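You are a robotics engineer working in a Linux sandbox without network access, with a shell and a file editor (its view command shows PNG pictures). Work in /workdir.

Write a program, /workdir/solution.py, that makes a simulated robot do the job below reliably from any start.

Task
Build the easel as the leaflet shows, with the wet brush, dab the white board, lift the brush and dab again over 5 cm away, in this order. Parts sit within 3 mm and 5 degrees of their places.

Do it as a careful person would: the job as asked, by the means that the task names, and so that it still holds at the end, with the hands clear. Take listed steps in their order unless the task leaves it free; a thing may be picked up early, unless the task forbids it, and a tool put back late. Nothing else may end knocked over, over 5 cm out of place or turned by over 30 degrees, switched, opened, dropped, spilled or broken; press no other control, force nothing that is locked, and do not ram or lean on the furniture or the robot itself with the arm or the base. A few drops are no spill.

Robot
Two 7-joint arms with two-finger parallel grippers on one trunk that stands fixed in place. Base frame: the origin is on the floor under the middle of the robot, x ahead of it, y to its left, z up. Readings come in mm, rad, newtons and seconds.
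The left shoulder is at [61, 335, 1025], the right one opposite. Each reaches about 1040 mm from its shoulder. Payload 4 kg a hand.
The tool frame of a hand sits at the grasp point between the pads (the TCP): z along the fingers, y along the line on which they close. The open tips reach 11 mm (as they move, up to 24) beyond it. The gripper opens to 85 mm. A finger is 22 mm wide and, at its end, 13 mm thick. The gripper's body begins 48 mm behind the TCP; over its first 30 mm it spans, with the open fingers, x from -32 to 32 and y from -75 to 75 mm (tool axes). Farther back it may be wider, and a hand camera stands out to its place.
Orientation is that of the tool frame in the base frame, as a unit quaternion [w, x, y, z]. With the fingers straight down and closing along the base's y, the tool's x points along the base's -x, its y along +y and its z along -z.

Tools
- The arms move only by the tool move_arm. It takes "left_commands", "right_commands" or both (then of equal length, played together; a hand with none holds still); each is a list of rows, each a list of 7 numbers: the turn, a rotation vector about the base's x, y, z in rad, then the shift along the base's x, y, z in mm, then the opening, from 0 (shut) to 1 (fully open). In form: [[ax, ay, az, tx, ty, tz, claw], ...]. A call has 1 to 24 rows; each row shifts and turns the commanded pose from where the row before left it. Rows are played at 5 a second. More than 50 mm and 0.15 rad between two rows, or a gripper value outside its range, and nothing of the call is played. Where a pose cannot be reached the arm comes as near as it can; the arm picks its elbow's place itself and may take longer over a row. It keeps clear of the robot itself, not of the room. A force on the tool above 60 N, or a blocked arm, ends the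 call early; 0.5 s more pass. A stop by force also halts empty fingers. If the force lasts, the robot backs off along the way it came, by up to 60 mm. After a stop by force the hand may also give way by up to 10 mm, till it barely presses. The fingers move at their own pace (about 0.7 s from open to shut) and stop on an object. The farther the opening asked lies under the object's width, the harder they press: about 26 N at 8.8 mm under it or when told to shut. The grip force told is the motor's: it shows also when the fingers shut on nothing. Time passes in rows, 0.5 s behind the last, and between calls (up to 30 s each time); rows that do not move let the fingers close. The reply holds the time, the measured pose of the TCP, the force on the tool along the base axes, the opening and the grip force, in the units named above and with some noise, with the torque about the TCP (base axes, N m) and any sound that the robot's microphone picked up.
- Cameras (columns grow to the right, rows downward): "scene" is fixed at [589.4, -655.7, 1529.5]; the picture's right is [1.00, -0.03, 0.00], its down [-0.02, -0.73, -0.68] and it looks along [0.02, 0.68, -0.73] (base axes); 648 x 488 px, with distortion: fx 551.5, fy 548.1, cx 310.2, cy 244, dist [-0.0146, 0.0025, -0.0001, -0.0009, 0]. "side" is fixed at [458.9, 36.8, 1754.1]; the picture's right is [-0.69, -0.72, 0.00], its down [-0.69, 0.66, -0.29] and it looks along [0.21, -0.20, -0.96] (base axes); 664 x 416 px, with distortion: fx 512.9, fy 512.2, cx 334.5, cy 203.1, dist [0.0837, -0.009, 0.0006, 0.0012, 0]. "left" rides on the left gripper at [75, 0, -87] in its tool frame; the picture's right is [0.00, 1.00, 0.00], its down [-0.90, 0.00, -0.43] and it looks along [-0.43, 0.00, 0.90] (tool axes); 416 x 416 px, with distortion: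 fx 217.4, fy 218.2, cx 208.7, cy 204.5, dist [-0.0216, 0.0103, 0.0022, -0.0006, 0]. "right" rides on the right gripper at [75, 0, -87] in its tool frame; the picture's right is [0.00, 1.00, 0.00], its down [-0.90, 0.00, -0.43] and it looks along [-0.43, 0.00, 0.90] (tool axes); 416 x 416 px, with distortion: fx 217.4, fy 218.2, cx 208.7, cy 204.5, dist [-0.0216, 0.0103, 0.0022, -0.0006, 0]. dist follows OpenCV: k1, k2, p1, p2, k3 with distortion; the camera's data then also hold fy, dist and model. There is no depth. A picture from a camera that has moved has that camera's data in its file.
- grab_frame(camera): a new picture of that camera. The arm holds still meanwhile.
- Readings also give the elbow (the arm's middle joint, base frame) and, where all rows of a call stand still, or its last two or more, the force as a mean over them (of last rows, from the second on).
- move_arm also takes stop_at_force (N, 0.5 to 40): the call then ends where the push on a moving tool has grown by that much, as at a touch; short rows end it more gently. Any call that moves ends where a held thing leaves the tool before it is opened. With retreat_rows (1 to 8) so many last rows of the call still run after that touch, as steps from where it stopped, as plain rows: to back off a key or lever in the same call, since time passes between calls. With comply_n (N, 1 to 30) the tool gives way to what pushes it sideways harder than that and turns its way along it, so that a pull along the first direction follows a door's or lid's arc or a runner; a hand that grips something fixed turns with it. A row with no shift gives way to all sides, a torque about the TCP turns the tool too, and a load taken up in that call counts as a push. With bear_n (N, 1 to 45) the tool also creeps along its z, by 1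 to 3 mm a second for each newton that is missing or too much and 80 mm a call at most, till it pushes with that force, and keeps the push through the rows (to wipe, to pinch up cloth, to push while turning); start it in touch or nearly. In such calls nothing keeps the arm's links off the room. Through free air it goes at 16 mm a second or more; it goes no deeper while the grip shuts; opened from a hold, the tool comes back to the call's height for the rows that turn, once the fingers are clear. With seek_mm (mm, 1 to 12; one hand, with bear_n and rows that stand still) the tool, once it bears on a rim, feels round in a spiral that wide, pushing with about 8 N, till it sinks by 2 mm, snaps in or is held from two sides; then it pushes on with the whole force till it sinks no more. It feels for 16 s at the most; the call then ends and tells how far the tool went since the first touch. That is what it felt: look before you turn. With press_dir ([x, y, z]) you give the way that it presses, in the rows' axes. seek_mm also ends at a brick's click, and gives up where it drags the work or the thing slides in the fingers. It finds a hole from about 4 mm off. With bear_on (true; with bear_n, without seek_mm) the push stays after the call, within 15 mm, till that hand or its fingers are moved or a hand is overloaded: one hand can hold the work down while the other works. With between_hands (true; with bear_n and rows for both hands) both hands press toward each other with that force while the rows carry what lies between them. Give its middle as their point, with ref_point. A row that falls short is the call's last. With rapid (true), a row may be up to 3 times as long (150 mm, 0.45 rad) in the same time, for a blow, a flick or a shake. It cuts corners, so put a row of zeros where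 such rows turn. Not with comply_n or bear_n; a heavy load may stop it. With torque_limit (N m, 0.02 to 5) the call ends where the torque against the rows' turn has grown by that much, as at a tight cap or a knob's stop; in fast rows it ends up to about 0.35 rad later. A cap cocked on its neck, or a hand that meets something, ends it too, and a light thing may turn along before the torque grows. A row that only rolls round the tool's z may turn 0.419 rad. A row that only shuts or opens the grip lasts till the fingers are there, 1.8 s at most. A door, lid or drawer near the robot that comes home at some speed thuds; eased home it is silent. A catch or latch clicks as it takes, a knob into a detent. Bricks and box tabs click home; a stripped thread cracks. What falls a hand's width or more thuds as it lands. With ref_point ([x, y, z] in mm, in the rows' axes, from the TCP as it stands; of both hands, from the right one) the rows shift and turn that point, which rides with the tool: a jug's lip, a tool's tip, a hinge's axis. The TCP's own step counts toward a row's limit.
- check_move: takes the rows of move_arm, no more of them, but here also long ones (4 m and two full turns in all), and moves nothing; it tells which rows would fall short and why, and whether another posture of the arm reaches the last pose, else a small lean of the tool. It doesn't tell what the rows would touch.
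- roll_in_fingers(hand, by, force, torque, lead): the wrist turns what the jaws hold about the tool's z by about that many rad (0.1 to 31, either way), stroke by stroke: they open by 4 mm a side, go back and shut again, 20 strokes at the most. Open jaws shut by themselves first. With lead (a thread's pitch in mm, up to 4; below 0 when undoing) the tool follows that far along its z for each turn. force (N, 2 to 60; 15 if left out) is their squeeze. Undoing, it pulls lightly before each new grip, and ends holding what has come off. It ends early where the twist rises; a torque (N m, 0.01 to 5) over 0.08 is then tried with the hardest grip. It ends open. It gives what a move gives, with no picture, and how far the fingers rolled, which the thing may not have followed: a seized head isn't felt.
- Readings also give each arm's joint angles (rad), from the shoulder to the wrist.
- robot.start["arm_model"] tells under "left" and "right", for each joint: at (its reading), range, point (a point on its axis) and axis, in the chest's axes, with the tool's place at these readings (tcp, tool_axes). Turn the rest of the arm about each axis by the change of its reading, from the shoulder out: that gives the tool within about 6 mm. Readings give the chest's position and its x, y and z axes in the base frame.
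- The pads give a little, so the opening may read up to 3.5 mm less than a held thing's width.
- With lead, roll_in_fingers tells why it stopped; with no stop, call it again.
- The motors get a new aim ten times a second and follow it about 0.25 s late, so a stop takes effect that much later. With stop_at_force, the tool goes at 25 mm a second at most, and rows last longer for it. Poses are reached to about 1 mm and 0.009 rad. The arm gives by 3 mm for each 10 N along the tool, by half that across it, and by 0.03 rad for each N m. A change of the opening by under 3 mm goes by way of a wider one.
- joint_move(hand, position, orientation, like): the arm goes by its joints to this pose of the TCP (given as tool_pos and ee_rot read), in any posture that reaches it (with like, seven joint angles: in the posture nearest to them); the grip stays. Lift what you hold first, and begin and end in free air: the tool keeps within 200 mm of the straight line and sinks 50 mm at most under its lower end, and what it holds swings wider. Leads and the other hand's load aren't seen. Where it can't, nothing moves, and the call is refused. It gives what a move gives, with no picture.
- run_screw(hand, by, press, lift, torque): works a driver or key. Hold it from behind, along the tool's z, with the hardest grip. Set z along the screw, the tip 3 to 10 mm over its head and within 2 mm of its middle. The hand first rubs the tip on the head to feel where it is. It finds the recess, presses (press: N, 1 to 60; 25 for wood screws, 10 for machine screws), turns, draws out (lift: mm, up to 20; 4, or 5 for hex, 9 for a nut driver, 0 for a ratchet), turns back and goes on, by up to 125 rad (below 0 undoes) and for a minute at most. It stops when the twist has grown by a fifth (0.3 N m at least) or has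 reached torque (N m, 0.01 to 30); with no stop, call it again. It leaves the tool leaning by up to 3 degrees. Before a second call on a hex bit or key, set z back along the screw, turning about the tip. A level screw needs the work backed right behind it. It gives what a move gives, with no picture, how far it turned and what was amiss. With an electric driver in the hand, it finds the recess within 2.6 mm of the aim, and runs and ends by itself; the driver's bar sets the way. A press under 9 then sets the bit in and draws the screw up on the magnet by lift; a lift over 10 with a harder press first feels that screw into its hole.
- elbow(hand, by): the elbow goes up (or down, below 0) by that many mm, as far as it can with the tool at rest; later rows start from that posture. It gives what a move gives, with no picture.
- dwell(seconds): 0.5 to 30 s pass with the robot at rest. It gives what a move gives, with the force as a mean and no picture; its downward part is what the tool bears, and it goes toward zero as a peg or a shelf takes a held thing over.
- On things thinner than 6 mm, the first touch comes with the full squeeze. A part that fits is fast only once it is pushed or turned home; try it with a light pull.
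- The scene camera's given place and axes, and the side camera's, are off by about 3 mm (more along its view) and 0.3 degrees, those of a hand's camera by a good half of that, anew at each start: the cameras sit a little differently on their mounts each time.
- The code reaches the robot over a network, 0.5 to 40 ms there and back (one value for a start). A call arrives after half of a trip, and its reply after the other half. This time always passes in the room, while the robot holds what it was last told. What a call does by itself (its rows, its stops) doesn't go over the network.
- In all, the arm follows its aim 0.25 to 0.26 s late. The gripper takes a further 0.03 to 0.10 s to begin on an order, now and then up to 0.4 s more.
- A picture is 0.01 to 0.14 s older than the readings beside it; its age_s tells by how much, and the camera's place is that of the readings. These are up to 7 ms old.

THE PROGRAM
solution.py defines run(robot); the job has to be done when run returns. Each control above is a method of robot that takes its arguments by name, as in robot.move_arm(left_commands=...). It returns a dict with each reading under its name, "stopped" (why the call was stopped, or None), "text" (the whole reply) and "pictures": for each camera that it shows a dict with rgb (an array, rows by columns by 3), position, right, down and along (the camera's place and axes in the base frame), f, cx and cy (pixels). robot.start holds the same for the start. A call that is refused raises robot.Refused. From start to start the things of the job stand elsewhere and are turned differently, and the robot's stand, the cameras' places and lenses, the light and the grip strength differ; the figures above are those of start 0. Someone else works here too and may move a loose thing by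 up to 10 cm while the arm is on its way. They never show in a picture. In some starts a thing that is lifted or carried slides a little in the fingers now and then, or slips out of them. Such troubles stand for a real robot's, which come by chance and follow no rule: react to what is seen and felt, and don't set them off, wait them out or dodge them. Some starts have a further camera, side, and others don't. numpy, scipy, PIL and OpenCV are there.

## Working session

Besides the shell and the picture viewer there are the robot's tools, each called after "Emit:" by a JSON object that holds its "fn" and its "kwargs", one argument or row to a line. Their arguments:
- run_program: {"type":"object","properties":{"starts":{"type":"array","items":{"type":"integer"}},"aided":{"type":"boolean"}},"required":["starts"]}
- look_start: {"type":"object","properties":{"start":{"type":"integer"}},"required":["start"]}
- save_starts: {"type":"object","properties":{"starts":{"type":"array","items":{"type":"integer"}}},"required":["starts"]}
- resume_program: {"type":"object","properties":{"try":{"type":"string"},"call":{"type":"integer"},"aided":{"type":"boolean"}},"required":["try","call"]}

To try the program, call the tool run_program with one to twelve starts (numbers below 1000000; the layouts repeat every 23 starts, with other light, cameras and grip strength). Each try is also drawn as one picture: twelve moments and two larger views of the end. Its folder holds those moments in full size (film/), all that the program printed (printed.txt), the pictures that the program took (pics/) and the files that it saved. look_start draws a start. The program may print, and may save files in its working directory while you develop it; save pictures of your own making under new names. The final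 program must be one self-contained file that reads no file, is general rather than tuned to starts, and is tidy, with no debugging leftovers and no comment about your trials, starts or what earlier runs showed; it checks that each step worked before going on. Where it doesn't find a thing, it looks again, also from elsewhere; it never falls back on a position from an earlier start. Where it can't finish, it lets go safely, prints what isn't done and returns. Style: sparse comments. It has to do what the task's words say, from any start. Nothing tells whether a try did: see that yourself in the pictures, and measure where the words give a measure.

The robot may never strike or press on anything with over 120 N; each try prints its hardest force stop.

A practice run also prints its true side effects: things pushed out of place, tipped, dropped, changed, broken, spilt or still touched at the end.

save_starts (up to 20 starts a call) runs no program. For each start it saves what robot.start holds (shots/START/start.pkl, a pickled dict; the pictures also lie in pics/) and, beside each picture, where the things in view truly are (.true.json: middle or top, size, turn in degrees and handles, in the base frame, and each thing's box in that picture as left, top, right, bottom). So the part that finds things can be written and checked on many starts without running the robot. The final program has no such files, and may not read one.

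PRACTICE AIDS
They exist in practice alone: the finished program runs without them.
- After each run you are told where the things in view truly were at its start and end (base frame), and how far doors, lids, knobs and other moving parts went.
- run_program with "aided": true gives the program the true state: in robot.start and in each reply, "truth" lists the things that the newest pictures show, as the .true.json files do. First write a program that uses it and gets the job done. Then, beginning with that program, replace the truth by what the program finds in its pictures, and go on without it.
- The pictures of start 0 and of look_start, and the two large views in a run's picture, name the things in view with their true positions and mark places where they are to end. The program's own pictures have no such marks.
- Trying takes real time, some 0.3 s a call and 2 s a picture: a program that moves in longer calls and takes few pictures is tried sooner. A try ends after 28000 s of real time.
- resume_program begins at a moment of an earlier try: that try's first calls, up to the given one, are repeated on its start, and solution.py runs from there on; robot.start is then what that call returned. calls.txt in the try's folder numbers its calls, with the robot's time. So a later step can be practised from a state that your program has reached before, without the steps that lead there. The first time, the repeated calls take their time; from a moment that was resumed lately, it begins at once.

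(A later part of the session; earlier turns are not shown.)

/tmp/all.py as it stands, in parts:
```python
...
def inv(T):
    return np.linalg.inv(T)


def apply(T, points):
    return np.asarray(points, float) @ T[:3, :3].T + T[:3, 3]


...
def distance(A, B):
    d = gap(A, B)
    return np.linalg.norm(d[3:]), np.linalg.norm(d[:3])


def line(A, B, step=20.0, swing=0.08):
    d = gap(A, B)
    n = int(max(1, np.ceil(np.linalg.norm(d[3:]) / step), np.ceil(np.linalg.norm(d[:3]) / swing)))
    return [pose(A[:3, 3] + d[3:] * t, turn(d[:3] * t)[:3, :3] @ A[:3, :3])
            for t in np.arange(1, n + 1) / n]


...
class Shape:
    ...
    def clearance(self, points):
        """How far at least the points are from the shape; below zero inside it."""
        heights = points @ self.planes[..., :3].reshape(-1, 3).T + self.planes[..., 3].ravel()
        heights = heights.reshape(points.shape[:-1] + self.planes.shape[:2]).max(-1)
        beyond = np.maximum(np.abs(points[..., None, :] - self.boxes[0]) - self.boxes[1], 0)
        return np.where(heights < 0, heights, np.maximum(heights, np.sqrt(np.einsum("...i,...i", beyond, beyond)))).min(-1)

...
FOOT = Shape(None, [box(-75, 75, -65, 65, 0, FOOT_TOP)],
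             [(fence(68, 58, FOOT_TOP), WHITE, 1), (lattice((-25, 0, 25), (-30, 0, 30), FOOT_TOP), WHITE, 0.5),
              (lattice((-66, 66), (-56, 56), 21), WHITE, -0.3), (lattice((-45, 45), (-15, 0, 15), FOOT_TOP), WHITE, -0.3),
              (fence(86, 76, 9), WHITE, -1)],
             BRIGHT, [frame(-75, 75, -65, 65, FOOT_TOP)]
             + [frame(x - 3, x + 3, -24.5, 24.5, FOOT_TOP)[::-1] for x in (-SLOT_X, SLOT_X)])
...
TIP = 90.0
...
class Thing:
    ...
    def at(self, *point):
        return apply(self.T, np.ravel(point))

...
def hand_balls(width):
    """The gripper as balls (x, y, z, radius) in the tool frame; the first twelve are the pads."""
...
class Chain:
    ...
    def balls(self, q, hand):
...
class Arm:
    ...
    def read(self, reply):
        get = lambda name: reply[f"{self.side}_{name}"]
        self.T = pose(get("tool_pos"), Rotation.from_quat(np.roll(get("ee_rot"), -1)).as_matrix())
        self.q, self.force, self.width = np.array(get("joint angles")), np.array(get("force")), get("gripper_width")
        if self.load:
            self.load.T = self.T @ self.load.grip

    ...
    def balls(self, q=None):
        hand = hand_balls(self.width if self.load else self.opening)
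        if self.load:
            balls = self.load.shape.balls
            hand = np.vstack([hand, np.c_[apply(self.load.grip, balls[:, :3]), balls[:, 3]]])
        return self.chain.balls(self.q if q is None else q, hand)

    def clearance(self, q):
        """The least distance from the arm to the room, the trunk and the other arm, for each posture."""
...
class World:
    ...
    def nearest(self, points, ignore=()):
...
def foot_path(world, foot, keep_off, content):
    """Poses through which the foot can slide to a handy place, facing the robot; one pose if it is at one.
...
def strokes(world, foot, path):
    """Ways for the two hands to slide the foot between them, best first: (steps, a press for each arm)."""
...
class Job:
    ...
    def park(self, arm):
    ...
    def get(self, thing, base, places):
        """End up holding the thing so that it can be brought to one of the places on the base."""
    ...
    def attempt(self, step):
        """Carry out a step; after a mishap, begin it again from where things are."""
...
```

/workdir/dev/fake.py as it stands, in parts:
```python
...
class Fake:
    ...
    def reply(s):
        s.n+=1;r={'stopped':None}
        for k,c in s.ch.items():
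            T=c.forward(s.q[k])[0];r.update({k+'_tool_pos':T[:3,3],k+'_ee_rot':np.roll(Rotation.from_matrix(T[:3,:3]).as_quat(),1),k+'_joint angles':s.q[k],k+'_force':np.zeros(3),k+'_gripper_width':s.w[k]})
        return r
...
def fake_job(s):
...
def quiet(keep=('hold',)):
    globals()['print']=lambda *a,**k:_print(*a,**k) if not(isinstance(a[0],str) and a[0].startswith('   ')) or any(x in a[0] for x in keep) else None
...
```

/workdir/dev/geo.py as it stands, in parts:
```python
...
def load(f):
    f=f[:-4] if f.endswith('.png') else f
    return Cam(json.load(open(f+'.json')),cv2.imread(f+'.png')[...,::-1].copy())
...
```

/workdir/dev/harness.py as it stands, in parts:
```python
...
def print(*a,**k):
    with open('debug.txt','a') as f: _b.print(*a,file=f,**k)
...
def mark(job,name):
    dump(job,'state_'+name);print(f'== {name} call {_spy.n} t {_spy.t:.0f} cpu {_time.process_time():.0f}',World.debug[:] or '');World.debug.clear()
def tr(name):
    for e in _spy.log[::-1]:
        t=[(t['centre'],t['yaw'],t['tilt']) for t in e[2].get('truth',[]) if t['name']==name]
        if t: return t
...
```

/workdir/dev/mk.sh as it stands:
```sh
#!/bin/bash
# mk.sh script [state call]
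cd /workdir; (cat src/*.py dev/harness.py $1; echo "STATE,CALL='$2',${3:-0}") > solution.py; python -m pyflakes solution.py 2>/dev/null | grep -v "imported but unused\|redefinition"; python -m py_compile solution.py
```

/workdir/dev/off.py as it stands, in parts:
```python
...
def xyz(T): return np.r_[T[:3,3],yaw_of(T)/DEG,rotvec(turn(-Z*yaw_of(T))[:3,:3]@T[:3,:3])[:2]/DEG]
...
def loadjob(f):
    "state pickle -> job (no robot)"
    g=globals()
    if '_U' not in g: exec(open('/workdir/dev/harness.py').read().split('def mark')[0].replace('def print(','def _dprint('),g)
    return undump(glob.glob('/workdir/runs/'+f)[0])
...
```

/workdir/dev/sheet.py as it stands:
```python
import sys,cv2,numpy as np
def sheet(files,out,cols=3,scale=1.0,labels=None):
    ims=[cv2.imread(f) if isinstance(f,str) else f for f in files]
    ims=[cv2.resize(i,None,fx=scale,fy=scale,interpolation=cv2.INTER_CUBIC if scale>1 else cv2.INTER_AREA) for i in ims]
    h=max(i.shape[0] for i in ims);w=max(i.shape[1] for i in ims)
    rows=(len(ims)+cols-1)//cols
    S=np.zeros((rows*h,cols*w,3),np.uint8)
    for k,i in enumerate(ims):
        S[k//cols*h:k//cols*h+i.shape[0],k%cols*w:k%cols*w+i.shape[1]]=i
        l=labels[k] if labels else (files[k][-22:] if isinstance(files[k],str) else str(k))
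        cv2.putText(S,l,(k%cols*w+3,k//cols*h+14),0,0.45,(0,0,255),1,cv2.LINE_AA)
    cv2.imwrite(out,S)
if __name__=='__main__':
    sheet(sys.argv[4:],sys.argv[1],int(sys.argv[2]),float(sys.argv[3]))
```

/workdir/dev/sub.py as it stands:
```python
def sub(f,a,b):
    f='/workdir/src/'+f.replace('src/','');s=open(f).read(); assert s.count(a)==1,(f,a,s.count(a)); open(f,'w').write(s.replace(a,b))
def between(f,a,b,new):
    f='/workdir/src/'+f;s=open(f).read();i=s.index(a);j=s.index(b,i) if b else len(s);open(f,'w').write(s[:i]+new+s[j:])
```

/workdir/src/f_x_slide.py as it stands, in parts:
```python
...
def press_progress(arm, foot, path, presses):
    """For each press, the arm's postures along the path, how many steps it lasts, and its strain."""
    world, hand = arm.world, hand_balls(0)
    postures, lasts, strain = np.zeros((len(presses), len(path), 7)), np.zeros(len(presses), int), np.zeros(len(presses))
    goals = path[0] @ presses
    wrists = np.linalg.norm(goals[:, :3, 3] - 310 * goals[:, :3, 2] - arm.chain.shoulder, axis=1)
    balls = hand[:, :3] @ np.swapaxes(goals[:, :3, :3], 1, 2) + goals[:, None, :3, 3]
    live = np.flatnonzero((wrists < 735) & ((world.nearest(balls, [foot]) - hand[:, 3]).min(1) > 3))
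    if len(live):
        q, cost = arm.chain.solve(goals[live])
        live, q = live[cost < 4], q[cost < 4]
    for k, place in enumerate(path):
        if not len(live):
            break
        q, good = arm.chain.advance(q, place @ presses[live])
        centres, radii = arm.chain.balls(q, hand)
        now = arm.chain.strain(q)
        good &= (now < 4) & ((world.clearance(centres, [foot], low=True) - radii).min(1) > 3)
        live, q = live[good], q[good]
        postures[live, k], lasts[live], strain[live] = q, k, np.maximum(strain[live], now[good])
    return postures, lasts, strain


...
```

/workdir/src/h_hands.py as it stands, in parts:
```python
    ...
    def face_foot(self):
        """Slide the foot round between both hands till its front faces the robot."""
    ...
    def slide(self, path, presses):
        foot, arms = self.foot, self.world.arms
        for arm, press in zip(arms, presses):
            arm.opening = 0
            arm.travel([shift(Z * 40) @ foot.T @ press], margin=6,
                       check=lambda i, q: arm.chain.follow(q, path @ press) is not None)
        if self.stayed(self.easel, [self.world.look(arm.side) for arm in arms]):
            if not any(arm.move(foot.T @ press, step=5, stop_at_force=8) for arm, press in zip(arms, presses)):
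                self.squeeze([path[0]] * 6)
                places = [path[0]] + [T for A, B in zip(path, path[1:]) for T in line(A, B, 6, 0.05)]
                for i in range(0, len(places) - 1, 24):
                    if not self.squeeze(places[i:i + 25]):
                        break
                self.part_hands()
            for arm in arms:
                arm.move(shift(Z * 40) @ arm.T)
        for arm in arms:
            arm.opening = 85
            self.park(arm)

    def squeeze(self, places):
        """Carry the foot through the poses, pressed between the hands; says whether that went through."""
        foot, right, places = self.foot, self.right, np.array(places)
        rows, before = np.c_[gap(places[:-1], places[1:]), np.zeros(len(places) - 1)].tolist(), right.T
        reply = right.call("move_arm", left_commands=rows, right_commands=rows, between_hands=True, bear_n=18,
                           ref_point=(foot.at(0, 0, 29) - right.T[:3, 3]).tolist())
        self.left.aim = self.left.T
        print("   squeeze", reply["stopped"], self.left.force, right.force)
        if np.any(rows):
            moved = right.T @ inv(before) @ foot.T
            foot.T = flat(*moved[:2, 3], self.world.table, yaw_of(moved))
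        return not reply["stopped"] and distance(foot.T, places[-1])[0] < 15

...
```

```bash
cd /workdir; cat > /tmp/c3.py <<'E'
exec(open('/workdir/dev/off.py').read())
run='045_start129'
job=loadjob(run+'/state_survey.pkl');w=job.world;log=pickle.load(open(f'/workdir/runs/{run}/log.pkl','rb'));self=job
keep_off = [(self.bar.at(-68, 0, 0), 96, 40), (self.bar.at(68, 0, 0), 96, 40), (self.brush.at(0, 0, 0), 165, 12),(self.brush.at(0, -TIP, 0), 80, 40), (self.brush.at(0, TIP, 0), 80, 40)]
path=foot_path(w,job.foot,keep_off,5)
steps,pr=strokes(w,job.foot,path)[0];print(steps)
h=hand_balls(0)
def cl(P,r=0): return [round(float((t.shape.clearance(apply(inv(t.T),P))-r).min())) for t in (job.rest,job.brush)]
for T in path: print(xyz(T)[[0,1,3]].round(),'foot',cl(apply(T,FOOT.balls[:,:3])),'hands',[cl(apply(T@p,h[:,:3]),h[:,3]) for p in pr])
for i in range(72,82):
    c,k,r=log[i]
    if 'left_tool_pos' in r:
        for a in w.arms: a.read(r)
        print(i,c,len(k.get('left_commands',k.get('right_commands',[]))),[(xyz(a.T)[:4].round(),cl(apply(a.T,h[:,:3]),h[:,3])) for a in w.arms],r['stopped'])
for p in pr: print('plan',xyz(path[steps]@p)[:4].round(), 'in foot',p[:3,3].round(),p[:3,2].round(2))
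E
python /tmp/c3.py | sed 's/  */ /g'; grep -n -A14 "== board" runs/045_start129/debug.txt | cut -c1-150| sed 's/  */ /g'
```

```text
11
[657. 138. 91.] foot [60, 29] hands [[178, 173], [95, 79]]
[657. 128. 101.] foot [40, 31] hands [[181, 162], [78, 59]]
[657. 121. 111.] foot [33, 39] hands [[180, 152], [72, 35]]
[657. 118. 121.] foot [40, 44] hands [[173, 145], [53, 17]]
[657. 118. 131.] foot [50, 48] hands [[168, 139], [31, 6]]
[657. 118. 141.] foot [58, 47] hands [[162, 133], [12, 4]]
[657. 118. 151.] foot [62, 44] hands [[156, 127], [8, 5]]
[657. 118. 161.] foot [62, 37] hands [[149, 120], [12, 5]]
[657. 121. 171.] foot [61, 30] hands [[145, 116], [28, 25]]
[ 657. 124. -179.] foot [56, 22] hands [[141, 112], [48, 53]]
[ 657. 128. -169.] foot [48, 23] hands [[136, 108], [67, 77]]
[ 657. 124. -159.] foot [36, 31] hands [[127, 101], [81, 92]]
[ 657. 118. -149.] foot [32, 35] hands [[116, 93], [93, 106]]
[ 657. 111. -139.] foot [36, 34] hands [[106, 77], [104, 117]]
[ 657. 108. -129.] foot [40, 29] hands [[94, 56], [115, 121]]
[ 654. 108. -119.] foot [41, 24] hands [[74, 39], [125, 124]]
[ 647. 104. -109.] foot [36, 13] hands [[53, 27], [129, 123]]
[637. 98. -99.] foot [25, 8] hands [[32, 25], [127, 116]]
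72 move_arm 21 [(array([ 742., 147., 811., -179.]), [186, 179]), (array([566., 136., 809., -89.]), [128, 88])] None
75 move_arm 9 [(array([ 741., 147., 769., -179.]), [178, 172]), (array([566., 136., 810., -89.]), [128, 88])] None
76 move_arm 9 [(array([ 741., 147., 769., -179.]), [178, 172]), (array([565., 137., 771., -90.]), [96, 80])] None
77 move_arm 5 [(array([ 731., 150., 770., -178.]), [174, 168]), (array([573., 141., 770., -89.]), [96, 77])] None
78 move_arm 24 [(array([ 687., 181., 769., -118.]), [138, 110]), (array([622., 36., 765., -29.]), [3, 0])] None
79 move_arm 20 [(array([639., 174., 768., -68.]), [106, 89]), (array([705., 31., 768., 20.]), [92, 100])] None
80 move_arm 2 [(array([638., 174., 768., -68.]), [106, 89]), (array([705., 30., 768., 20.]), [92, 100])] None
81 move_arm 2 [(array([637., 174., 768., -68.]), [106, 88]), (array([706., 30., 768., 20.]), [93, 101])] None
plan [620. 200. 771. -69.] in foot [ 7. -84. 31.] [-0.42 0.05 -0.91]
plan [690. 40. 771. 21.] in foot [ 0. 91. 30.] [ 0. -0.34 -0.94]
116:== board call 279 t 610 cpu 172 [np.float64(0.73), np.float64(0.96), np.float64(0.83), np.float64(0.85)]
117-TRUE board [ 0.3 -2. 148. ]
118- stayed brush rest 0.79 [ 36. 99. 129. 139.] [ 0.41 -0.34 -0. -0.57]
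119- there brush 0.93 [129. 139.]
120- hold brush right 19 2.8 0.0 11 [ 0.38 0.71 0.07 1.63 -0.35 0.55 0.71]
121- stayed brush rest 0.71 [ 22. 90. 121. 144.] [-0.28 1.61 -0. -0.02]
122- approach stopped in row 3 (right hand): the force on the tool changed by as much as was asked; the commanded pose now lies on the row's line, a
123- stayed brush rest 0.81 [ 41. 99. 130. 140.] [ 1.65 -3.06 -0. 2.52]
124- there brush 0.92 [129. 140.]
125- hold brush right 19 2.8 0.0 11 [ 0.46 0.73 0.2 1.59 -0.47 0.62 0.84]
126- stayed brush rest 0.7 [ 28. 88. 116. 144.] [-0.13 0.59 0. 0.12]
127- approach None [-0.34 0.73 0.96 -0.05 -0.1 -0.03] [-0.2 0.7 0.1]
128- width 11.4 [0.2 0. 0.9]
129- lifted None 11.4 [0.3 1.1 0.2]
130- load brush 99 0 0.88 [-0.23 3.11 2.51 -0.24 -1.87 -0. ]
```

```bash
cd /workdir; cat /tmp/when.py | head -30; cat /tmp/push.py | head -30
```

```text
exec(open('/workdir/dev/off.py').read())
import re
for run in sys.argv[1:]:
    d=glob.glob('/workdir/runs/'+run)[0];log=pickle.load(open(d+'/log.pkl','rb'));txt=open(d+'/debug.txt').read()
    marks=re.findall(r'== (\w+) call (\d+)',txt);print(run,marks);nb=int(dict(marks)['board']);last=None;F=None
    for i,(c,k,r) in enumerate(log):
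        tr={}
        for t in r.get('truth',[]): tr.setdefault(t['name'],[]).append(t)
        if 'easel foot' in tr: f=tr['easel foot'][0];F=flat(*f['centre'][:2],740,f['yaw']*DEG)
        if i>=nb-6 and 'white board' in tr and len(tr.get('easel cheek',[]))==2 and 'cross bar' in tr:
            s=' '.join(f"{n[-5:]} {apply(inv(F),t['centre']).round(1)} {t['tilt']}" for n in('easel cheek','cross bar','white board') for t in tr[n])
            if s!=last: print(i,s);last=s
exec(open('/workdir/dev/off.py').read())
import re
for d in sorted(glob.glob('/workdir/runs/04[12]*')):
    log=pickle.load(open(d+'/log.pkl','rb'));txt=open(d+'/debug.txt').read()
    marks=dict(re.findall(r'== (\w+) call (\d+)',txt));o=[]
    if 'board' not in marks: continue
    for i,(c,k,r) in enumerate(log):
        if i>int(marks['board']) and k.get('stop_at_force')==2:
            tr={t['name']:t for t in r.get('truth',[])};b={}
            for j in range(i-1,i-8,-1):
                b={t['name']:t for t in log[j][2].get('truth',[])}
                if 'white board' in b: break
            if 'white board' in tr and 'white board' in b: o.append(np.linalg.norm(np.subtract(tr['white board']['centre'],b['white board']['centre'])).round(1))
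    print(d[-2:],*o,end=' | ')
```

```bash
cd /workdir; cat > /tmp/jumps.py <<'E'
exec(open('/workdir/dev/off.py').read())
import re
for d in sorted(glob.glob('/workdir/runs/04[01245]*')):
    log=pickle.load(open(d+'/log.pkl','rb'));last={};txt=open(d+'/debug.txt').read();marks=[(int(n),m) for m,n in re.findall(r'== (\w+) call (\d+)',txt)]
    out=[]
    for i,(c,k,r) in enumerate(log):
        for t in r.get('truth',[]):
            if t['name'] in('brush rest','easel parts holder','white board holder','easel foot'):
                v=np.r_[t['centre'],t['yaw']];n=t['name']
                if n in last:
                    dv=v-last[n];dv[3]=(dv[3]+180)%360-180
                    if np.linalg.norm(dv[:3])>14 and not(n=='easel foot' and any(log[j][1].get('between_hands') for j in range(max(0,i-12),i+1))) and not (n=='white board holder' and np.linalg.norm(dv[:3])<30):
                        out.append(f"{n[-12:]}@{i}({next((m for k_,m in marks if k_>=i),'')}) {dv.round()}")
                last[n]=v
    if out: print(d[-11:],*out)
E
python /tmp/jumps.py | sed 's/  */ /g'
```

```text
040_start27 easel foot@24(survey) [-15. 12. 0. 0.] easel foot@25(survey) [-38. 26. 0. 5.]
041_start37 easel foot@104(foot) [56. 1. 0. 0.] easel foot@105(foot) [23. 0. 0. 1.]
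041_start45 easel foot@46(foot) [-26. 28. 0. -2.]
041_start55 easel foot@87(foot) [ 49. -36. 0. -3.]
042_start61 easel foot@39(survey) [-22. 45. 0. 2.]
44_start113 easel foot@29(survey) [-14. 53. 0. 3.]
44_start117 easel foot@27(survey) [-49. 17. 0. 6.]
45_start129 brush rest@79(foot) [ 33. -8. 0. -38.] brush rest@299(d0) [-14. -12. 21. 0.] brush rest@300(d0) [ -8. -9. -21. 0.]
```

```bash
cd /workdir; cat > /tmp/e3.py <<'E'
import sys;sys.path.insert(0,'/workdir/dev')
from sub import sub
H='src/h_hands.py';S='src/f_x_slide.py'
sub(H,"""                places = [path[0]] + [T for A, B in zip(path, path[1:]) for T in line(A, B, 6, 0.05)]
                for i in range(0, len(places) - 1, 24):
                    if not self.squeeze(places[i:i + 25]):
                        break
""","""                # The pressing hands drift, so each step starts from where they have got to.
                for place in path[1:]:
                    if not self.squeeze([foot.T] + line(foot.T, place, 6, 0.05)):
                        break
""")
sub(S,"""        good &= (now < 4) & ((world.clearance(centres, [foot], low=True) - radii).min(1) > 3)
""","""        good &= (now < 4) & ((world.clearance(centres, [foot], low=True) - radii).min(1) > 3)
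        good &= (world.nearest(centres, [foot]) - radii).min(1) > min(3 + 3 * k, 10)
""")
sub(H,'print("   squeeze", reply["stopped"], self.left.force, right.force)\n','')
sub(H,'''                if np.any(rows):''','''        if np.any(rows):''')
sub(H,'''        return not reply["stopped"] and distance(foot.T, places[-1])[0] < 15''','''        print("   squeeze", reply["stopped"], self.left.force, right.force, xyz(inv(places[-1]) @ foot.T)[[0, 1, 3]], tr("easel foot"))
        return not reply["stopped"] and distance(foot.T, places[-1])[0] < 15''')
E
python /tmp/e3.py; grep -n -A16 "def squeeze" src/h_hands.py | cut -c1-140; cat > dev/planf.py <<'E'
exec(open('/workdir/dev/fake.py').read());quiet(())
for s in map(int,sys.argv[1:]):
    job=fake_job(s);w=job.world;t0=time.time();out=[];sl=job.slide
    def slide(p,pr): out.append(len(p)-1);return sl(p,pr)
    job.slide=slide;job.__class__.tr=None;tr=lambda n:None
    try:
        for a in w.arms: job.park(a)
        job.face_foot()
    except Trouble as e: out.append(f'FAIL {e}')
    print(s,*out,xyz(job.foot.T)[[0,1,3]].round(),f'{time.time()-t0:.0f}s',flush=True)
E
time bash dev/all.sh dev/planf.py
```

```text
489:    def squeeze(self, places):
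490-        """Carry the foot through the poses, pressed between the hands; says whether that went through."""
491-        foot, right, places = self.foot, self.right, np.array(places)
492-        rows, before = np.c_[gap(places[:-1], places[1:]), np.zeros(len(places) - 1)].tolist(), right.T
493-        reply = right.call("move_arm", left_commands=rows, right_commands=rows, between_hands=True, bear_n=18,
494-                           ref_point=(foot.at(0, 0, 29) - right.T[:3, 3]).tolist())
495-        self.left.aim = self.left.T
496-        if np.any(rows):
497-            moved = right.T @ inv(before) @ foot.T
498-            foot.T = flat(*moved[:2, 3], self.world.table, yaw_of(moved))
499-        print("   squeeze", reply["stopped"], self.left.force, right.force, xyz(inv(places[-1]) @ foot.T)[[0, 1, 3]], tr("easel foot"))
500-        return not reply["stopped"] and distance(foot.T, places[-1])[0] < 15
501-
502-    def part_hands(self):
503-        """Ease the hands apart till neither presses on the foot."""
504-        left, right = self.world.arms
505-        out = unit((left.T - right.T)[:3, 3] * (1, 1, 0))
0 11 [576. -20. -95.] 7s
1 7 [ 606.   67. -106.] 8s
2 11 [577. -29. -97.] 9s
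3 5 [582.   9. -97.] 7s
4 6 [591.  27. -99.] 7s
5 10 [ 585.   13. -101.] 9s
6 10 [ 597.   27. -100.] 8s
7 8 [572.  -6. -96.] 8s
8 13 [565. -62. -88.] 7s
9 9 9 9 [619. -23. -95.] 19s
10 8 9 9 [ 584.   38. -100.] 13s
11 4 [ 584.   18. -100.] 8s
12 12 5 [621.  66. -99.] 14s
13 8 [573.   4. -88.] 8s
14 7 7 2 [ 627.  100. -109.] 16s
15 7 1 1 8 [563.  -2. -90.] 21s
16 2 [621.  61. -95.] 6s
17 9 [578. -42. -97.] 8s
18 14 14 [565. -36. -91.] 11s
19 10 [ 615.   80. -101.] 7s
20 5 12 [ 636.   -0. -102.] 14s
21 6 [ 579.   14. -101.] 8s
22 9 [627.  -6. -96.] 7s
real	2m38.958s
user	4m55.565s
sys	0m5.226s
```

```bash
cd /workdir; cat > dev/footonly.py <<'E'
def go(job):
    for n,(_,f) in zip(('survey','foot'),job.steps()):
        job.attempt(f);mark(job,n)
E
dev/mk.sh dev/footonly.py
```

```text
(no output)
```

Emit:
{"fn": "run_program", "kwargs": {
  "starts": [152,175,158,148,153,147],
  "aided": true
}}

```text
start 152: the program ran to its end; ended at 362 s after 175 calls; force stops 0; side effects: none; picture: runs/046_start152/film.png
truly, at the start (base frame, mm): easel foot middle [657.0, 137.0, 752.0], turned 91.0 degrees; easel cheek middle [630.0, 342.0, 827.0], turned -79.0 degrees; easel cheek middle [638.0, 301.0, 827.0], turned -79.0 degrees; cross bar middle [645.0, 259.0, 764.0], turned 11.0 degrees; white board middle [816.0, 36.0, 848.0], turned -93.0 degrees; wet brush middle [592.0, -51.0, 768.0], turned -80.0 degrees; brush rest middle [592.0, -51.0, 755.0], turned -80.0 degrees; grey joint bracket middle [575.0, -300.0, 756.0], turned -90.0 degrees; mixing slab middle [695.0, -95.0, 746.0], turned -90.0 degrees
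truly, at the end (base frame, mm): easel foot middle [642.0, 96.0, 752.0], turned -98.0 degrees; easel cheek middle [630.0, 342.0, 827.0], turned -79.0 degrees; easel cheek middle [638.0, 301.0, 827.0], turned -79.0 degrees; cross bar middle [645.0, 259.0, 764.0], turned 11.0 degrees; white board middle [816.0, 36.0, 848.0], turned -93.0 degrees; wet brush middle [592.0, -51.0, 768.0], turned -80.0 degrees; arm turntable middle [590.0, -495.0, 753.0], turned -90.0 degrees; mini canvas middle [600.0, 535.0, 748.0], turned -85.0 degrees; grey joint bracket middle [575.0, -385.0, 756.0], turned -90.0 degrees; grey joint bracket middle [575.0, -300.0, 756.0], turned -90.0 degrees; blue servo middle [685.0, -405.0, 760.0], turned -90.0 degrees; blue servo middle [705.0, -495.0, 760.0], turned -90.0 degrees; paint set middle [710.0, 525.0, 749.0], turned -94.0 degrees; easel parts holder middle [637.0, 301.0, 749.0], turned -79.0 degrees; test stand middle [640.0, -716.0, 841.0], turned -90.0 degrees; blue servo middle [685.0, -315.0, 760.0], turned -90.0 degrees

start 175: the program ran to its end; ended at 309 s after 143 calls; force stops 0; side effects: none; picture: runs/046_start175/film.png
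truly, at the start (base frame, mm): easel foot middle [657.0, 137.0, 752.0], turned 91.0 degrees; easel cheek middle [630.0, 342.0, 827.0], turned -79.0 degrees; easel cheek middle [638.0, 301.0, 827.0], turned -79.0 degrees; cross bar middle [645.0, 260.0, 764.0], turned 11.0 degrees; white board middle [816.0, 36.0, 848.0], turned -93.0 degrees; wet brush middle [592.0, -51.0, 768.0], turned -80.0 degrees; easel parts holder middle [637.0, 301.0, 749.0], turned -79.0 degrees; mini canvas middle [600.0, 535.0, 748.0], turned -85.0 degrees; paint set middle [710.0, 525.0, 749.0], turned -94.0 degrees; brush rest middle [592.0, -51.0, 755.0], turned -80.0 degrees; grey joint bracket middle [575.0, -300.0, 756.0], turned -90.0 degrees; mixing slab middle [695.0, -95.0, 746.0], turned -90.0 degrees
truly, at the end (base frame, mm): easel foot middle [640.0, 103.0, 752.0], turned -113.0 degrees; easel cheek middle [630.0, 342.0, 827.0], turned -79.0 degrees; easel cheek middle [638.0, 301.0, 827.0], turned -79.0 degrees; cross bar middle [645.0, 260.0, 764.0], turned 11.0 degrees; white board middle [816.0, 36.0, 848.0], turned -93.0 degrees; wet brush middle [592.0, -51.0, 768.0], turned -80.0 degrees; mini canvas middle [600.0, 535.0, 748.0], turned -85.0 degrees; paint set middle [710.0, 525.0, 749.0], turned -94.0 degrees; easel parts holder middle [637.0, 301.0, 749.0], turned -79.0 degrees; arm turntable middle [590.0, -495.0, 753.0], turned -90.0 degrees; test stand middle [640.0, -716.0, 841.0], turned -90.0 degrees

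start 158: the program ran to its end; ended at 376 s after 181 calls; force stops 0; side effects: none; picture: runs/046_start158/film.png
truly, at the start (base frame, mm): easel foot middle [676.0, 30.0, 752.0], turned 88.0 degrees; easel cheek middle [615.0, 247.0, 827.0], turned -89.0 degrees; easel cheek middle [616.0, 205.0, 827.0], turned -89.0 degrees; cross bar middle [615.0, 163.0, 764.0], turned 1.0 degrees; white board middle [839.0, -179.0, 848.0], turned -89.0 degrees; wet brush middle [570.0, -124.0, 768.0], turned -87.0 degrees; brush rest middle [570.0, -124.0, 755.0], turned -87.0 degrees; easel parts holder middle [615.0, 205.0, 749.0], turned -89.0 degrees; mixing slab middle [695.0, -195.0, 746.0], turned -90.0 degrees; mini canvas middle [600.0, 435.0, 748.0], turned -85.0 degrees; grey joint bracket middle [575.0, -400.0, 756.0], turned -90.0 degrees; blue servo middle [685.0, -415.0, 760.0], turned -90.0 degrees; paint set middle [710.0, 425.0, 749.0], turned -94.0 degrees; grey joint bracket middle [575.0, -485.0, 756.0], turned -90.0 degrees; white board holder middle [839.0, -179.0, 765.0], turned -89.0 degrees; long link middle [794.0, -415.0, 790.0], turned -90.0 degrees
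truly, at the end (base frame, mm): easel foot middle [631.0, 12.0, 752.0], turned -105.0 degrees; easel cheek middle [615.0, 247.0, 827.0], turned -89.0 degrees; easel cheek middle [616.0, 205.0, 827.0], turned -89.0 degrees; cross bar middle [615.0, 163.0, 764.0], turned 1.0 degrees; white board middle [839.0, -179.0, 848.0], turned -89.0 degrees; wet brush middle [570.0, -124.0, 768.0], turned -87.0 degrees; grey joint bracket middle [575.0, -485.0, 756.0], turned -90.0 degrees; grey joint bracket middle [575.0, -400.0, 756.0], turned -90.0 degrees; mini canvas middle [600.0, 435.0, 748.0], turned -85.0 degrees; arm turntable middle [590.0, -595.0, 753.0], turned -90.0 degrees; blue servo middle [685.0, -505.0, 760.0], turned -90.0 degrees; blue servo middle [685.0, -415.0, 760.0], turned -90.0 degrees; blue servo middle [705.0, -595.0, 760.0], turned -90.0 degrees; paint set middle [710.0, 425.0, 749.0], turned -94.0 degrees; short link middle [794.0, -480.0, 781.0], turned -90.0 degrees; long link middle [794.0, -415.0, 790.0], turned -90.0 degrees

start 148: the program ran to its end; ended at 252 s after 115 calls; force stops 0; side effects: none; picture: runs/046_start148/film.png
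truly, at the start (base frame, mm): easel foot middle [654.0, 18.0, 752.0], turned 90.0 degrees; easel cheek middle [695.0, 248.0, 827.0], turned -106.0 degrees; easel cheek middle [683.0, 208.0, 827.0], turned -106.0 degrees; cross bar middle [670.0, 168.0, 764.0], turned -16.0 degrees; white board middle [806.0, -225.0, 848.0], turned -108.0 degrees; wet brush middle [560.0, -133.0, 768.0], turned -94.0 degrees; mini canvas middle [600.0, 435.0, 748.0], turned -85.0 degrees; easel parts holder middle [682.0, 208.0, 749.0], turned -106.0 degrees; paint set middle [710.0, 425.0, 749.0], turned -94.0 degrees; brush rest middle [560.0, -133.0, 755.0], turned -94.0 degrees
truly, at the end (base frame, mm): easel foot middle [570.0, 51.0, 752.0], turned -102.0 degrees; easel cheek middle [695.0, 248.0, 827.0], turned -106.0 degrees; easel cheek middle [683.0, 208.0, 827.0], turned -106.0 degrees; cross bar middle [670.0, 168.0, 764.0], turned -16.0 degrees; white board middle [806.0, -225.0, 848.0], turned -108.0 degrees; wet brush middle [560.0, -133.0, 768.0], turned -94.0 degrees; grey joint bracket middle [575.0, -485.0, 756.0], turned -90.0 degrees; grey joint bracket middle [575.0, -400.0, 756.0], turned -90.0 degrees; arm turntable middle [590.0, -595.0, 753.0], turned -90.0 degrees; blue servo middle [685.0, -505.0, 760.0], turned -90.0 degrees; blue servo middle [685.0, -415.0, 760.0], turned -90.0 degrees; blue servo middle [705.0, -595.0, 760.0], turned -90.0 degrees; short link middle [794.0, -480.0, 781.0], turned -90.0 degrees; long link middle [794.0, -415.0, 790.0], turned -90.0 degrees

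start 153: the program ran to its end; ended at 404 s after 203 calls; force stops 0; side effects: none; picture: runs/046_start153/film.png
truly, at the start (base frame, mm): easel foot middle [713.0, -129.0, 752.0], turned 80.0 degrees; easel cheek middle [701.0, 158.0, 827.0], turned -76.0 degrees; easel cheek middle [711.0, 118.0, 827.0], turned -76.0 degrees; cross bar middle [720.0, 77.0, 764.0], turned 14.0 degrees; white board middle [847.0, -246.0, 848.0], turned -93.0 degrees; wet brush middle [570.0, -186.0, 768.0], turned -77.0 degrees; brush rest middle [570.0, -186.0, 755.0], turned -77.0 degrees; easel parts holder middle [710.0, 117.0, 749.0], turned -76.0 degrees; mini canvas middle [600.0, 335.0, 748.0], turned -85.0 degrees; mixing slab middle [695.0, -295.0, 746.0], turned -90.0 degrees; grey joint bracket middle [575.0, -500.0, 756.0], turned -90.0 degrees; paint set middle [710.0, 325.0, 749.0], turned -94.0 degrees; blue servo middle [685.0, -515.0, 760.0], turned -90.0 degrees; grey joint bracket middle [575.0, -585.0, 756.0], turned -90.0 degrees
truly, at the end (base frame, mm): easel foot middle [589.0, -22.0, 752.0], turned -110.0 degrees; easel cheek middle [701.0, 161.0, 827.0], turned -78.0 degrees; easel cheek middle [710.0, 120.0, 827.0], turned -78.0 degrees; cross bar middle [718.0, 79.0, 764.0], turned 12.0 degrees; white board middle [847.0, -246.0, 848.0], turned -93.0 degrees; wet brush middle [570.0, -186.0, 768.0], turned -77.0 degrees; grey joint bracket middle [575.0, -500.0, 756.0], turned -90.0 degrees; grey joint bracket middle [575.0, -585.0, 756.0], turned -90.0 degrees; blue servo middle [685.0, -515.0, 760.0], turned -90.0 degrees; mini canvas middle [600.0, 335.0, 748.0], turned -85.0 degrees; arm turntable middle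 [590.0, -695.0, 753.0], turned -90.0 degrees; long link middle [794.0, -515.0, 790.0], turned -90.0 degrees; paint set middle [710.0, 325.0, 749.0], turned -94.0 degrees; mixing slab middle [695.0, -295.0, 746.0], turned -90.0 degrees

start 147: the program ran to its end; ended at 285 s after 143 calls; force stops 0; side effects: none; picture: runs/046_start147/film.png
truly, at the start (base frame, mm): easel foot middle [689.0, -33.0, 752.0], turned 85.0 degrees; easel cheek middle [676.0, 214.0, 827.0], turned -97.0 degrees; easel cheek middle [670.0, 172.0, 827.0], turned -97.0 degrees; cross bar middle [664.0, 130.0, 764.0], turned -7.0 degrees; white board middle [854.0, -189.0, 848.0], turned -93.0 degrees; wet brush middle [620.0, -265.0, 768.0], turned -72.0 degrees; brush rest middle [621.0, -265.0, 755.0], turned -72.0 degrees; easel parts holder middle [669.0, 172.0, 749.0], turned -97.0 degrees; grey joint bracket middle [625.0, -450.0, 756.0], turned -90.0 degrees; mixing slab middle [745.0, -245.0, 746.0], turned -90.0 degrees; mini canvas middle [650.0, 385.0, 748.0], turned -85.0 degrees; blue servo middle [735.0, -465.0, 760.0], turned -90.0 degrees; grey joint bracket middle [625.0, -535.0, 756.0], turned -90.0 degrees; paint set middle [760.0, 375.0, 749.0], turned -94.0 degrees; white board holder middle [854.0, -189.0, 765.0], turned -93.0 degrees; long link middle [844.0, -465.0, 790.0], turned -90.0 degrees
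truly, at the end (base frame, mm): easel foot middle [616.0, -29.0, 752.0], turned -90.0 degrees; easel cheek middle [676.0, 214.0, 827.0], turned -97.0 degrees; easel cheek middle [670.0, 172.0, 827.0], turned -97.0 degrees; cross bar middle [664.0, 130.0, 764.0], turned -7.0 degrees; white board middle [854.0, -189.0, 848.0], turned -93.0 degrees; wet brush middle [620.0, -265.0, 768.0], turned -72.0 degrees; grey joint bracket middle [625.0, -535.0, 756.0], turned -90.0 degrees; grey joint bracket middle [625.0, -450.0, 756.0], turned -90.0 degrees; mini canvas middle [650.0, 385.0, 748.0], turned -85.0 degrees; arm turntable middle [640.0, -645.0, 753.0], turned -90.0 degrees; blue servo middle [735.0, -465.0, 760.0], turned -90.0 degrees; blue servo middle [735.0, -555.0, 760.0], turned -90.0 degrees; brush rest middle [621.0, -265.0, 755.0], turned -72.0 degrees
```

```bash
cd /workdir; for s in 152 153; do d=runs/046_start$s; echo $d; awk '/== survey/{f=1;next} /== foot/{exit} f' $d/debug.txt | grep -E "squeeze|  foot |Setback" | sed 's/  */ /g; s/squeeze None//; s/, 752.0//; s/\.0\b//g' | cut -c1-120; done; grep -hE "  foot " runs/046_start{175,158,148,147}/debug.txt | sed 's/  */ /g'
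```

```text
runs/046_start152
 foot 11 16 [693.67 87.82 739.71 94.48 0. -0. ] [ -20.06 39.66 -0. -106.65 0. -0. ]
  [-3.8 17.7 3.9] [ -3.2 -13.1 2. ] [-0.07 0.46 0.03] [([694, 88], 94, 0)]
  [-0.5 13.6 0.7] [ 3.2 -17.7 0.3] [-5.39 -6.5 -0.89] [([690, 93], 98, 0)]
  [-3.6 16.7 0.9] [ 8.9 -18.4 -0.9] [ 0.3 -2.54 -0.15] [([676, 105], 104, 0)]
  [-6.3 16.8 -1.8] [ 9.6 -17.5 -0.8] [ 0.81 -1.72 -0.2 ] [([666, 111], 113, 0)]
  [-9.3 18. 1. ] [ 12.7 -15.3 0.6] [-0.4 -1.64 -0.04] [([661, 112], 122, 0)]
  [-12.3 16.4 2.4] [ 14.6 -13.4 -3.8] [-0.78 -2.14 0.22] [([658, 114], 131, 0)]
 foot 5 18 [654.8 114.76 739.71 133.84 -0. -0. ] [ 4.16 -5.66 -0. -0.64 -0. -0. ]
  [10.3 8.7 -1. ] [-16.2 -13.8 7.5] [0.28 0.06 0.02] [([655, 117], 135, 0)]
  [ 9.6 12.4 -3.1] [-15.4 -10.1 6.4] [ 3.04 -1.77 0.19] [([663, 118], 142, 0)]
  [ 7.9 13.6 -0.1] [-12.9 -12.8 6. ] [-4.09 -0.15 -0.06] [([670, 114], 153, 0)]
  [ 5.7 15. 1.6] [-10.9 -16.8 6.2] [-4.75 2.03 -0.5 ] [([670, 116], 163, 0)]
  [ 3.8 15.6 -1.4] [ -6.2 -17.4 4.5] [-4.15 1.55 -0.24] [([669, 121], 173, 0)]
  [ 0.8 16.8 0. ] [ -2.6 -19.9 3.8] [-2.53 1.19 0.09] [([668, 126], -178, 0)]
  [-2.5 18.9 2.3] [ 0.5 -20.2 3.3] [-2.56 0.21 -0.05] [([665, 127], -169, 0)]
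 foot 6 12 [ 663.66 127.07 739.71 -167.33 -0. -0. ] [-2.68 -1.72 -0. -1.17 -0. -0. ]
  [16.4 1.9 -3.3] [-18. -6.6 6.3] [ 0.94 0.37 -0.1 ] [([663, 128, 753], -167, 1)]
  [16. 6.2 -2.4] [-16.5 -4. 1.8] [-0.91 -2.44 -0.11] [([664, 131], -158, 1)]
  [15.8 9.5 -2.9] [-15.6 -7.5 3. ] [-0.55 3.53 0.04] [([665, 124], -147, 1)]
  [14. 13.1 -2.1] [-14.3 -8.7 1.7] [-0.12 2.57 -0.03] [([664, 118], -138, 0)]
  [10.9 13.7 -1.8] [-13.5 -13. 1.7] [ 0.47 4.5 -0.33] [([664, 111], -127, 0)]
  [ 8.5 16.3 -0.4] [ -8.4 -14.8 -0.9] [ 0.75 4. -0.18] [([660, 108], -117, 0)]
  [ 6.9 19.7 0.7] [ -6.3 -16.2 0.2] [ 0.51 3.67 -0.36] [([653, 104], -108, 0)]
  [ 2.5 18.5 1.7] [ -1.1 -16.9 -0.3] [ 0.89 4.06 -0.25] [([643, 97], -98, 0)]
 foot 7 7 [641.87 95.97 739.71 -97.41 -0. 0. ] [ 1.32 -1.64 -0. -0.08 -0. 0. ]
runs/046_start153
 foot 7 17 [762.19 -55.43 740.78 80.14 -0. -0. ] [ 98.25 -12.77 0. 70.66 -0. -0. ]
  [-1.2 13.6 3. ] [ -7. -14. 2.8] [0. 0.27 0.03] [([762, -55], 80, 0)]
  [ 2.3 19.1 3.2] [ 0. -15.9 0.2] [ 1.95 -4.65 -0.67] [([758, -59], 88, 0)]
  [ 0.5 20.6 1.7] [ 3.5 -16.9 -2.3] [-2.15 -2.67 0.01] [([748, -68], 97, 0)]
  [-3.1 19.6 3.1] [ 7.1 -18.1 -2.5] [-2.73 -1.67 -0.16] [([739, -73], 105, 0)]
  [-6.5 20.2 3.1] [ 9.8 -17.1 -4. ] [-1.92 -1.18 -0.04] [([729, -76], 114, 0)]
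 foot 4 20 [726.52 -76.29 740.78 117.03 0. 0. ] [ 2.84 -6.66 -0. -3.11 0. 0. ]
  [-14. 14.8 8.6] [ 6.9 -11. -2.4] [ 0.32 -0. -0.04] [([726, -77], 117, 0)]
  [-8.1 15.6 3.3] [ 9.6 -14. 0.2] [-2.39 -1.72 -0.48] [([726, -84], 124, 0)]
  [-11.2 13.7 1.9] [ 14. -12.4 -0.6] [-2.09 -1.13 -0.4 ] [([722, -86], 134, 0)]
  [-13.7 12.1 1.6] [ 16.1 -10.4 -3.5] [-0.47 -1.73 0.01] [([721, -84], 144, 1)]
  [-15.6 10.2 1.2] [19.1 -8.2 -3.3] [-1.26 -1.62 -0.03] [([718, -80], 154, 1)]
 foot 4 17 [716.38 -78.97 740.78 155.62 -0. -0. ] [-1.39 -4.92 0. -1.41 -0. -0. ]
  [ 7. 10.6 0.9] [-10.9 -14.6 5.4] [ 0.23 -0.07 -0.04] [([716, -78], 156, 0)]
  [ 7.2 15.8 0.3] [ -5.5 -15.3 0.6] [-4.45 -2.51 -0.36] [([712, -74], 164, 0)]
  [ 4.8 17.9 1.1] [ -1.9 -17.8 1.1] [-3.22 1.05 -0.25] [([701, -73], 173, 0)]
  [ 2.5 18.8 2.9] [ 3.2 -18.7 -2.6] [-3.38 1.88 -0.36] [([692, -70], -178, 0)]
  [-1.8 18.5 1.6] [ 5.2 -17.4 -0.1] [-2.62 0.79 -0.28] [([682, -68], -168, 0)]
  [-3.9 17.7 2.9] [ 7.6 -17.2 0.9] [-1.45 1.14 0.19] [([671, -68], -162, 0)]
  [-7. 17.3 2.4] [ 8.7 -16.4 -3.7] [-1.55 0.59 0.11] [([661, -66, 753], -155, 1)]
  [-8. 16. 3.4] [ 12.5 -16.2 -2.6] [-1.31 1.62 -0.2 ] [([652, -63, 753], -149, 1)]
  [-12. 14.5 3.7] [ 13.9 -14.8 -3.1] [-1.39 1.47 0.29] [([642, -55, 753], -139, 1)]
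  [-14. 13.6 2.9] [ 17.6 -12.6 -3.5] [-2.92 0.87 -0.31] [([631, -44, 753], -132, 2)]
  [-13.5 9.2 0.6] [ 18.4 -11.4 -3.3] [ 0.25 -0.07 0.15] [([618, -36, 753], -128, 2)]
  [-15.1 8.6 -0.3] [17.8 -9.9 -4. ] [-1.89 -0.16 0.08] [([608, -25, 753], -124, 2)]
  [-16.3 8. 0.6] [19.3 -9.3 0.4] [-1.47 -0.27 -0.07] [([598, -18, 753], -118, 2)]
  [-18. 5.2 -0.9] [21.4 -3.9 -0.4] [-2.82 -0.15 -0.16] [([587, -13, 753], -108, 2)]
 foot 13 13 [ 586.16 -11.51 740.78 -107.4 0. -0. ] [-7.18 -2.07 0. -3.02 0. -0. ]
  [-17.3 6.8 5.8] [14.3 -2.8 0.6] [0.29 0.1 0.02] [([587, -13], -108, 0)]
  [-16.6 9.1 6.9] [16.3 -3.3 0.3] [-0.53 1.05 -0.27] [([589, -22], -110, 0)]
 foot 1 1 [ 589.46 -21.75 740.78 -109.58 -0. -0. ] [-0.76 3.23 -0. -2.18 -0. -0. ]
 foot 7 17 [668.7 120.84 740. 161.1 -0. 0. ] [-1.25 0.25 -0. -0.04 -0. 0. ]
 foot 7 9 [ 647.34 118.7 740. -130.93 -0. 0. ] [-5.26 -6. -0. -2.03 -0. 0. ]
 foot 2 2 [ 640.04 103.25 740. -113.05 -0. 0. ] [-5.21 0.9 -0. -2.12 -0. 0. ]
 foot 6 17 [706.03 3.38 740.41 147.85 0. 0. ] [ 1.15 -9.32 -0. -2.52 0. 0. ]
 foot 11 11 [ 630.67 12.35 740.41 -104.44 -0. -0. ] [-7.64 -7.13 -0. -2.29 -0. -0. ]
 foot 9 18 [621.78 54.24 739.76 179.02 -0. -0. ] [ 2.1 -6.88 -0. -0.93 -0. -0. ]
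 foot 8 8 [ 569.9 50.83 739.76 -102.34 0. 0. ] [-6.11 -3.11 0. -1.36 0. 0. ]
 foot 8 18 [647.91 -32.72 740.98 7.4 -0. 0. ] [-1.87 0.42 -0. 2.13 -0. 0. ]
 foot 10 10 [615.98 -28.86 740.98 -90.28 -0. 0. ] [-3.77 -2.1 0. 2.32 -0. 0. ]
```

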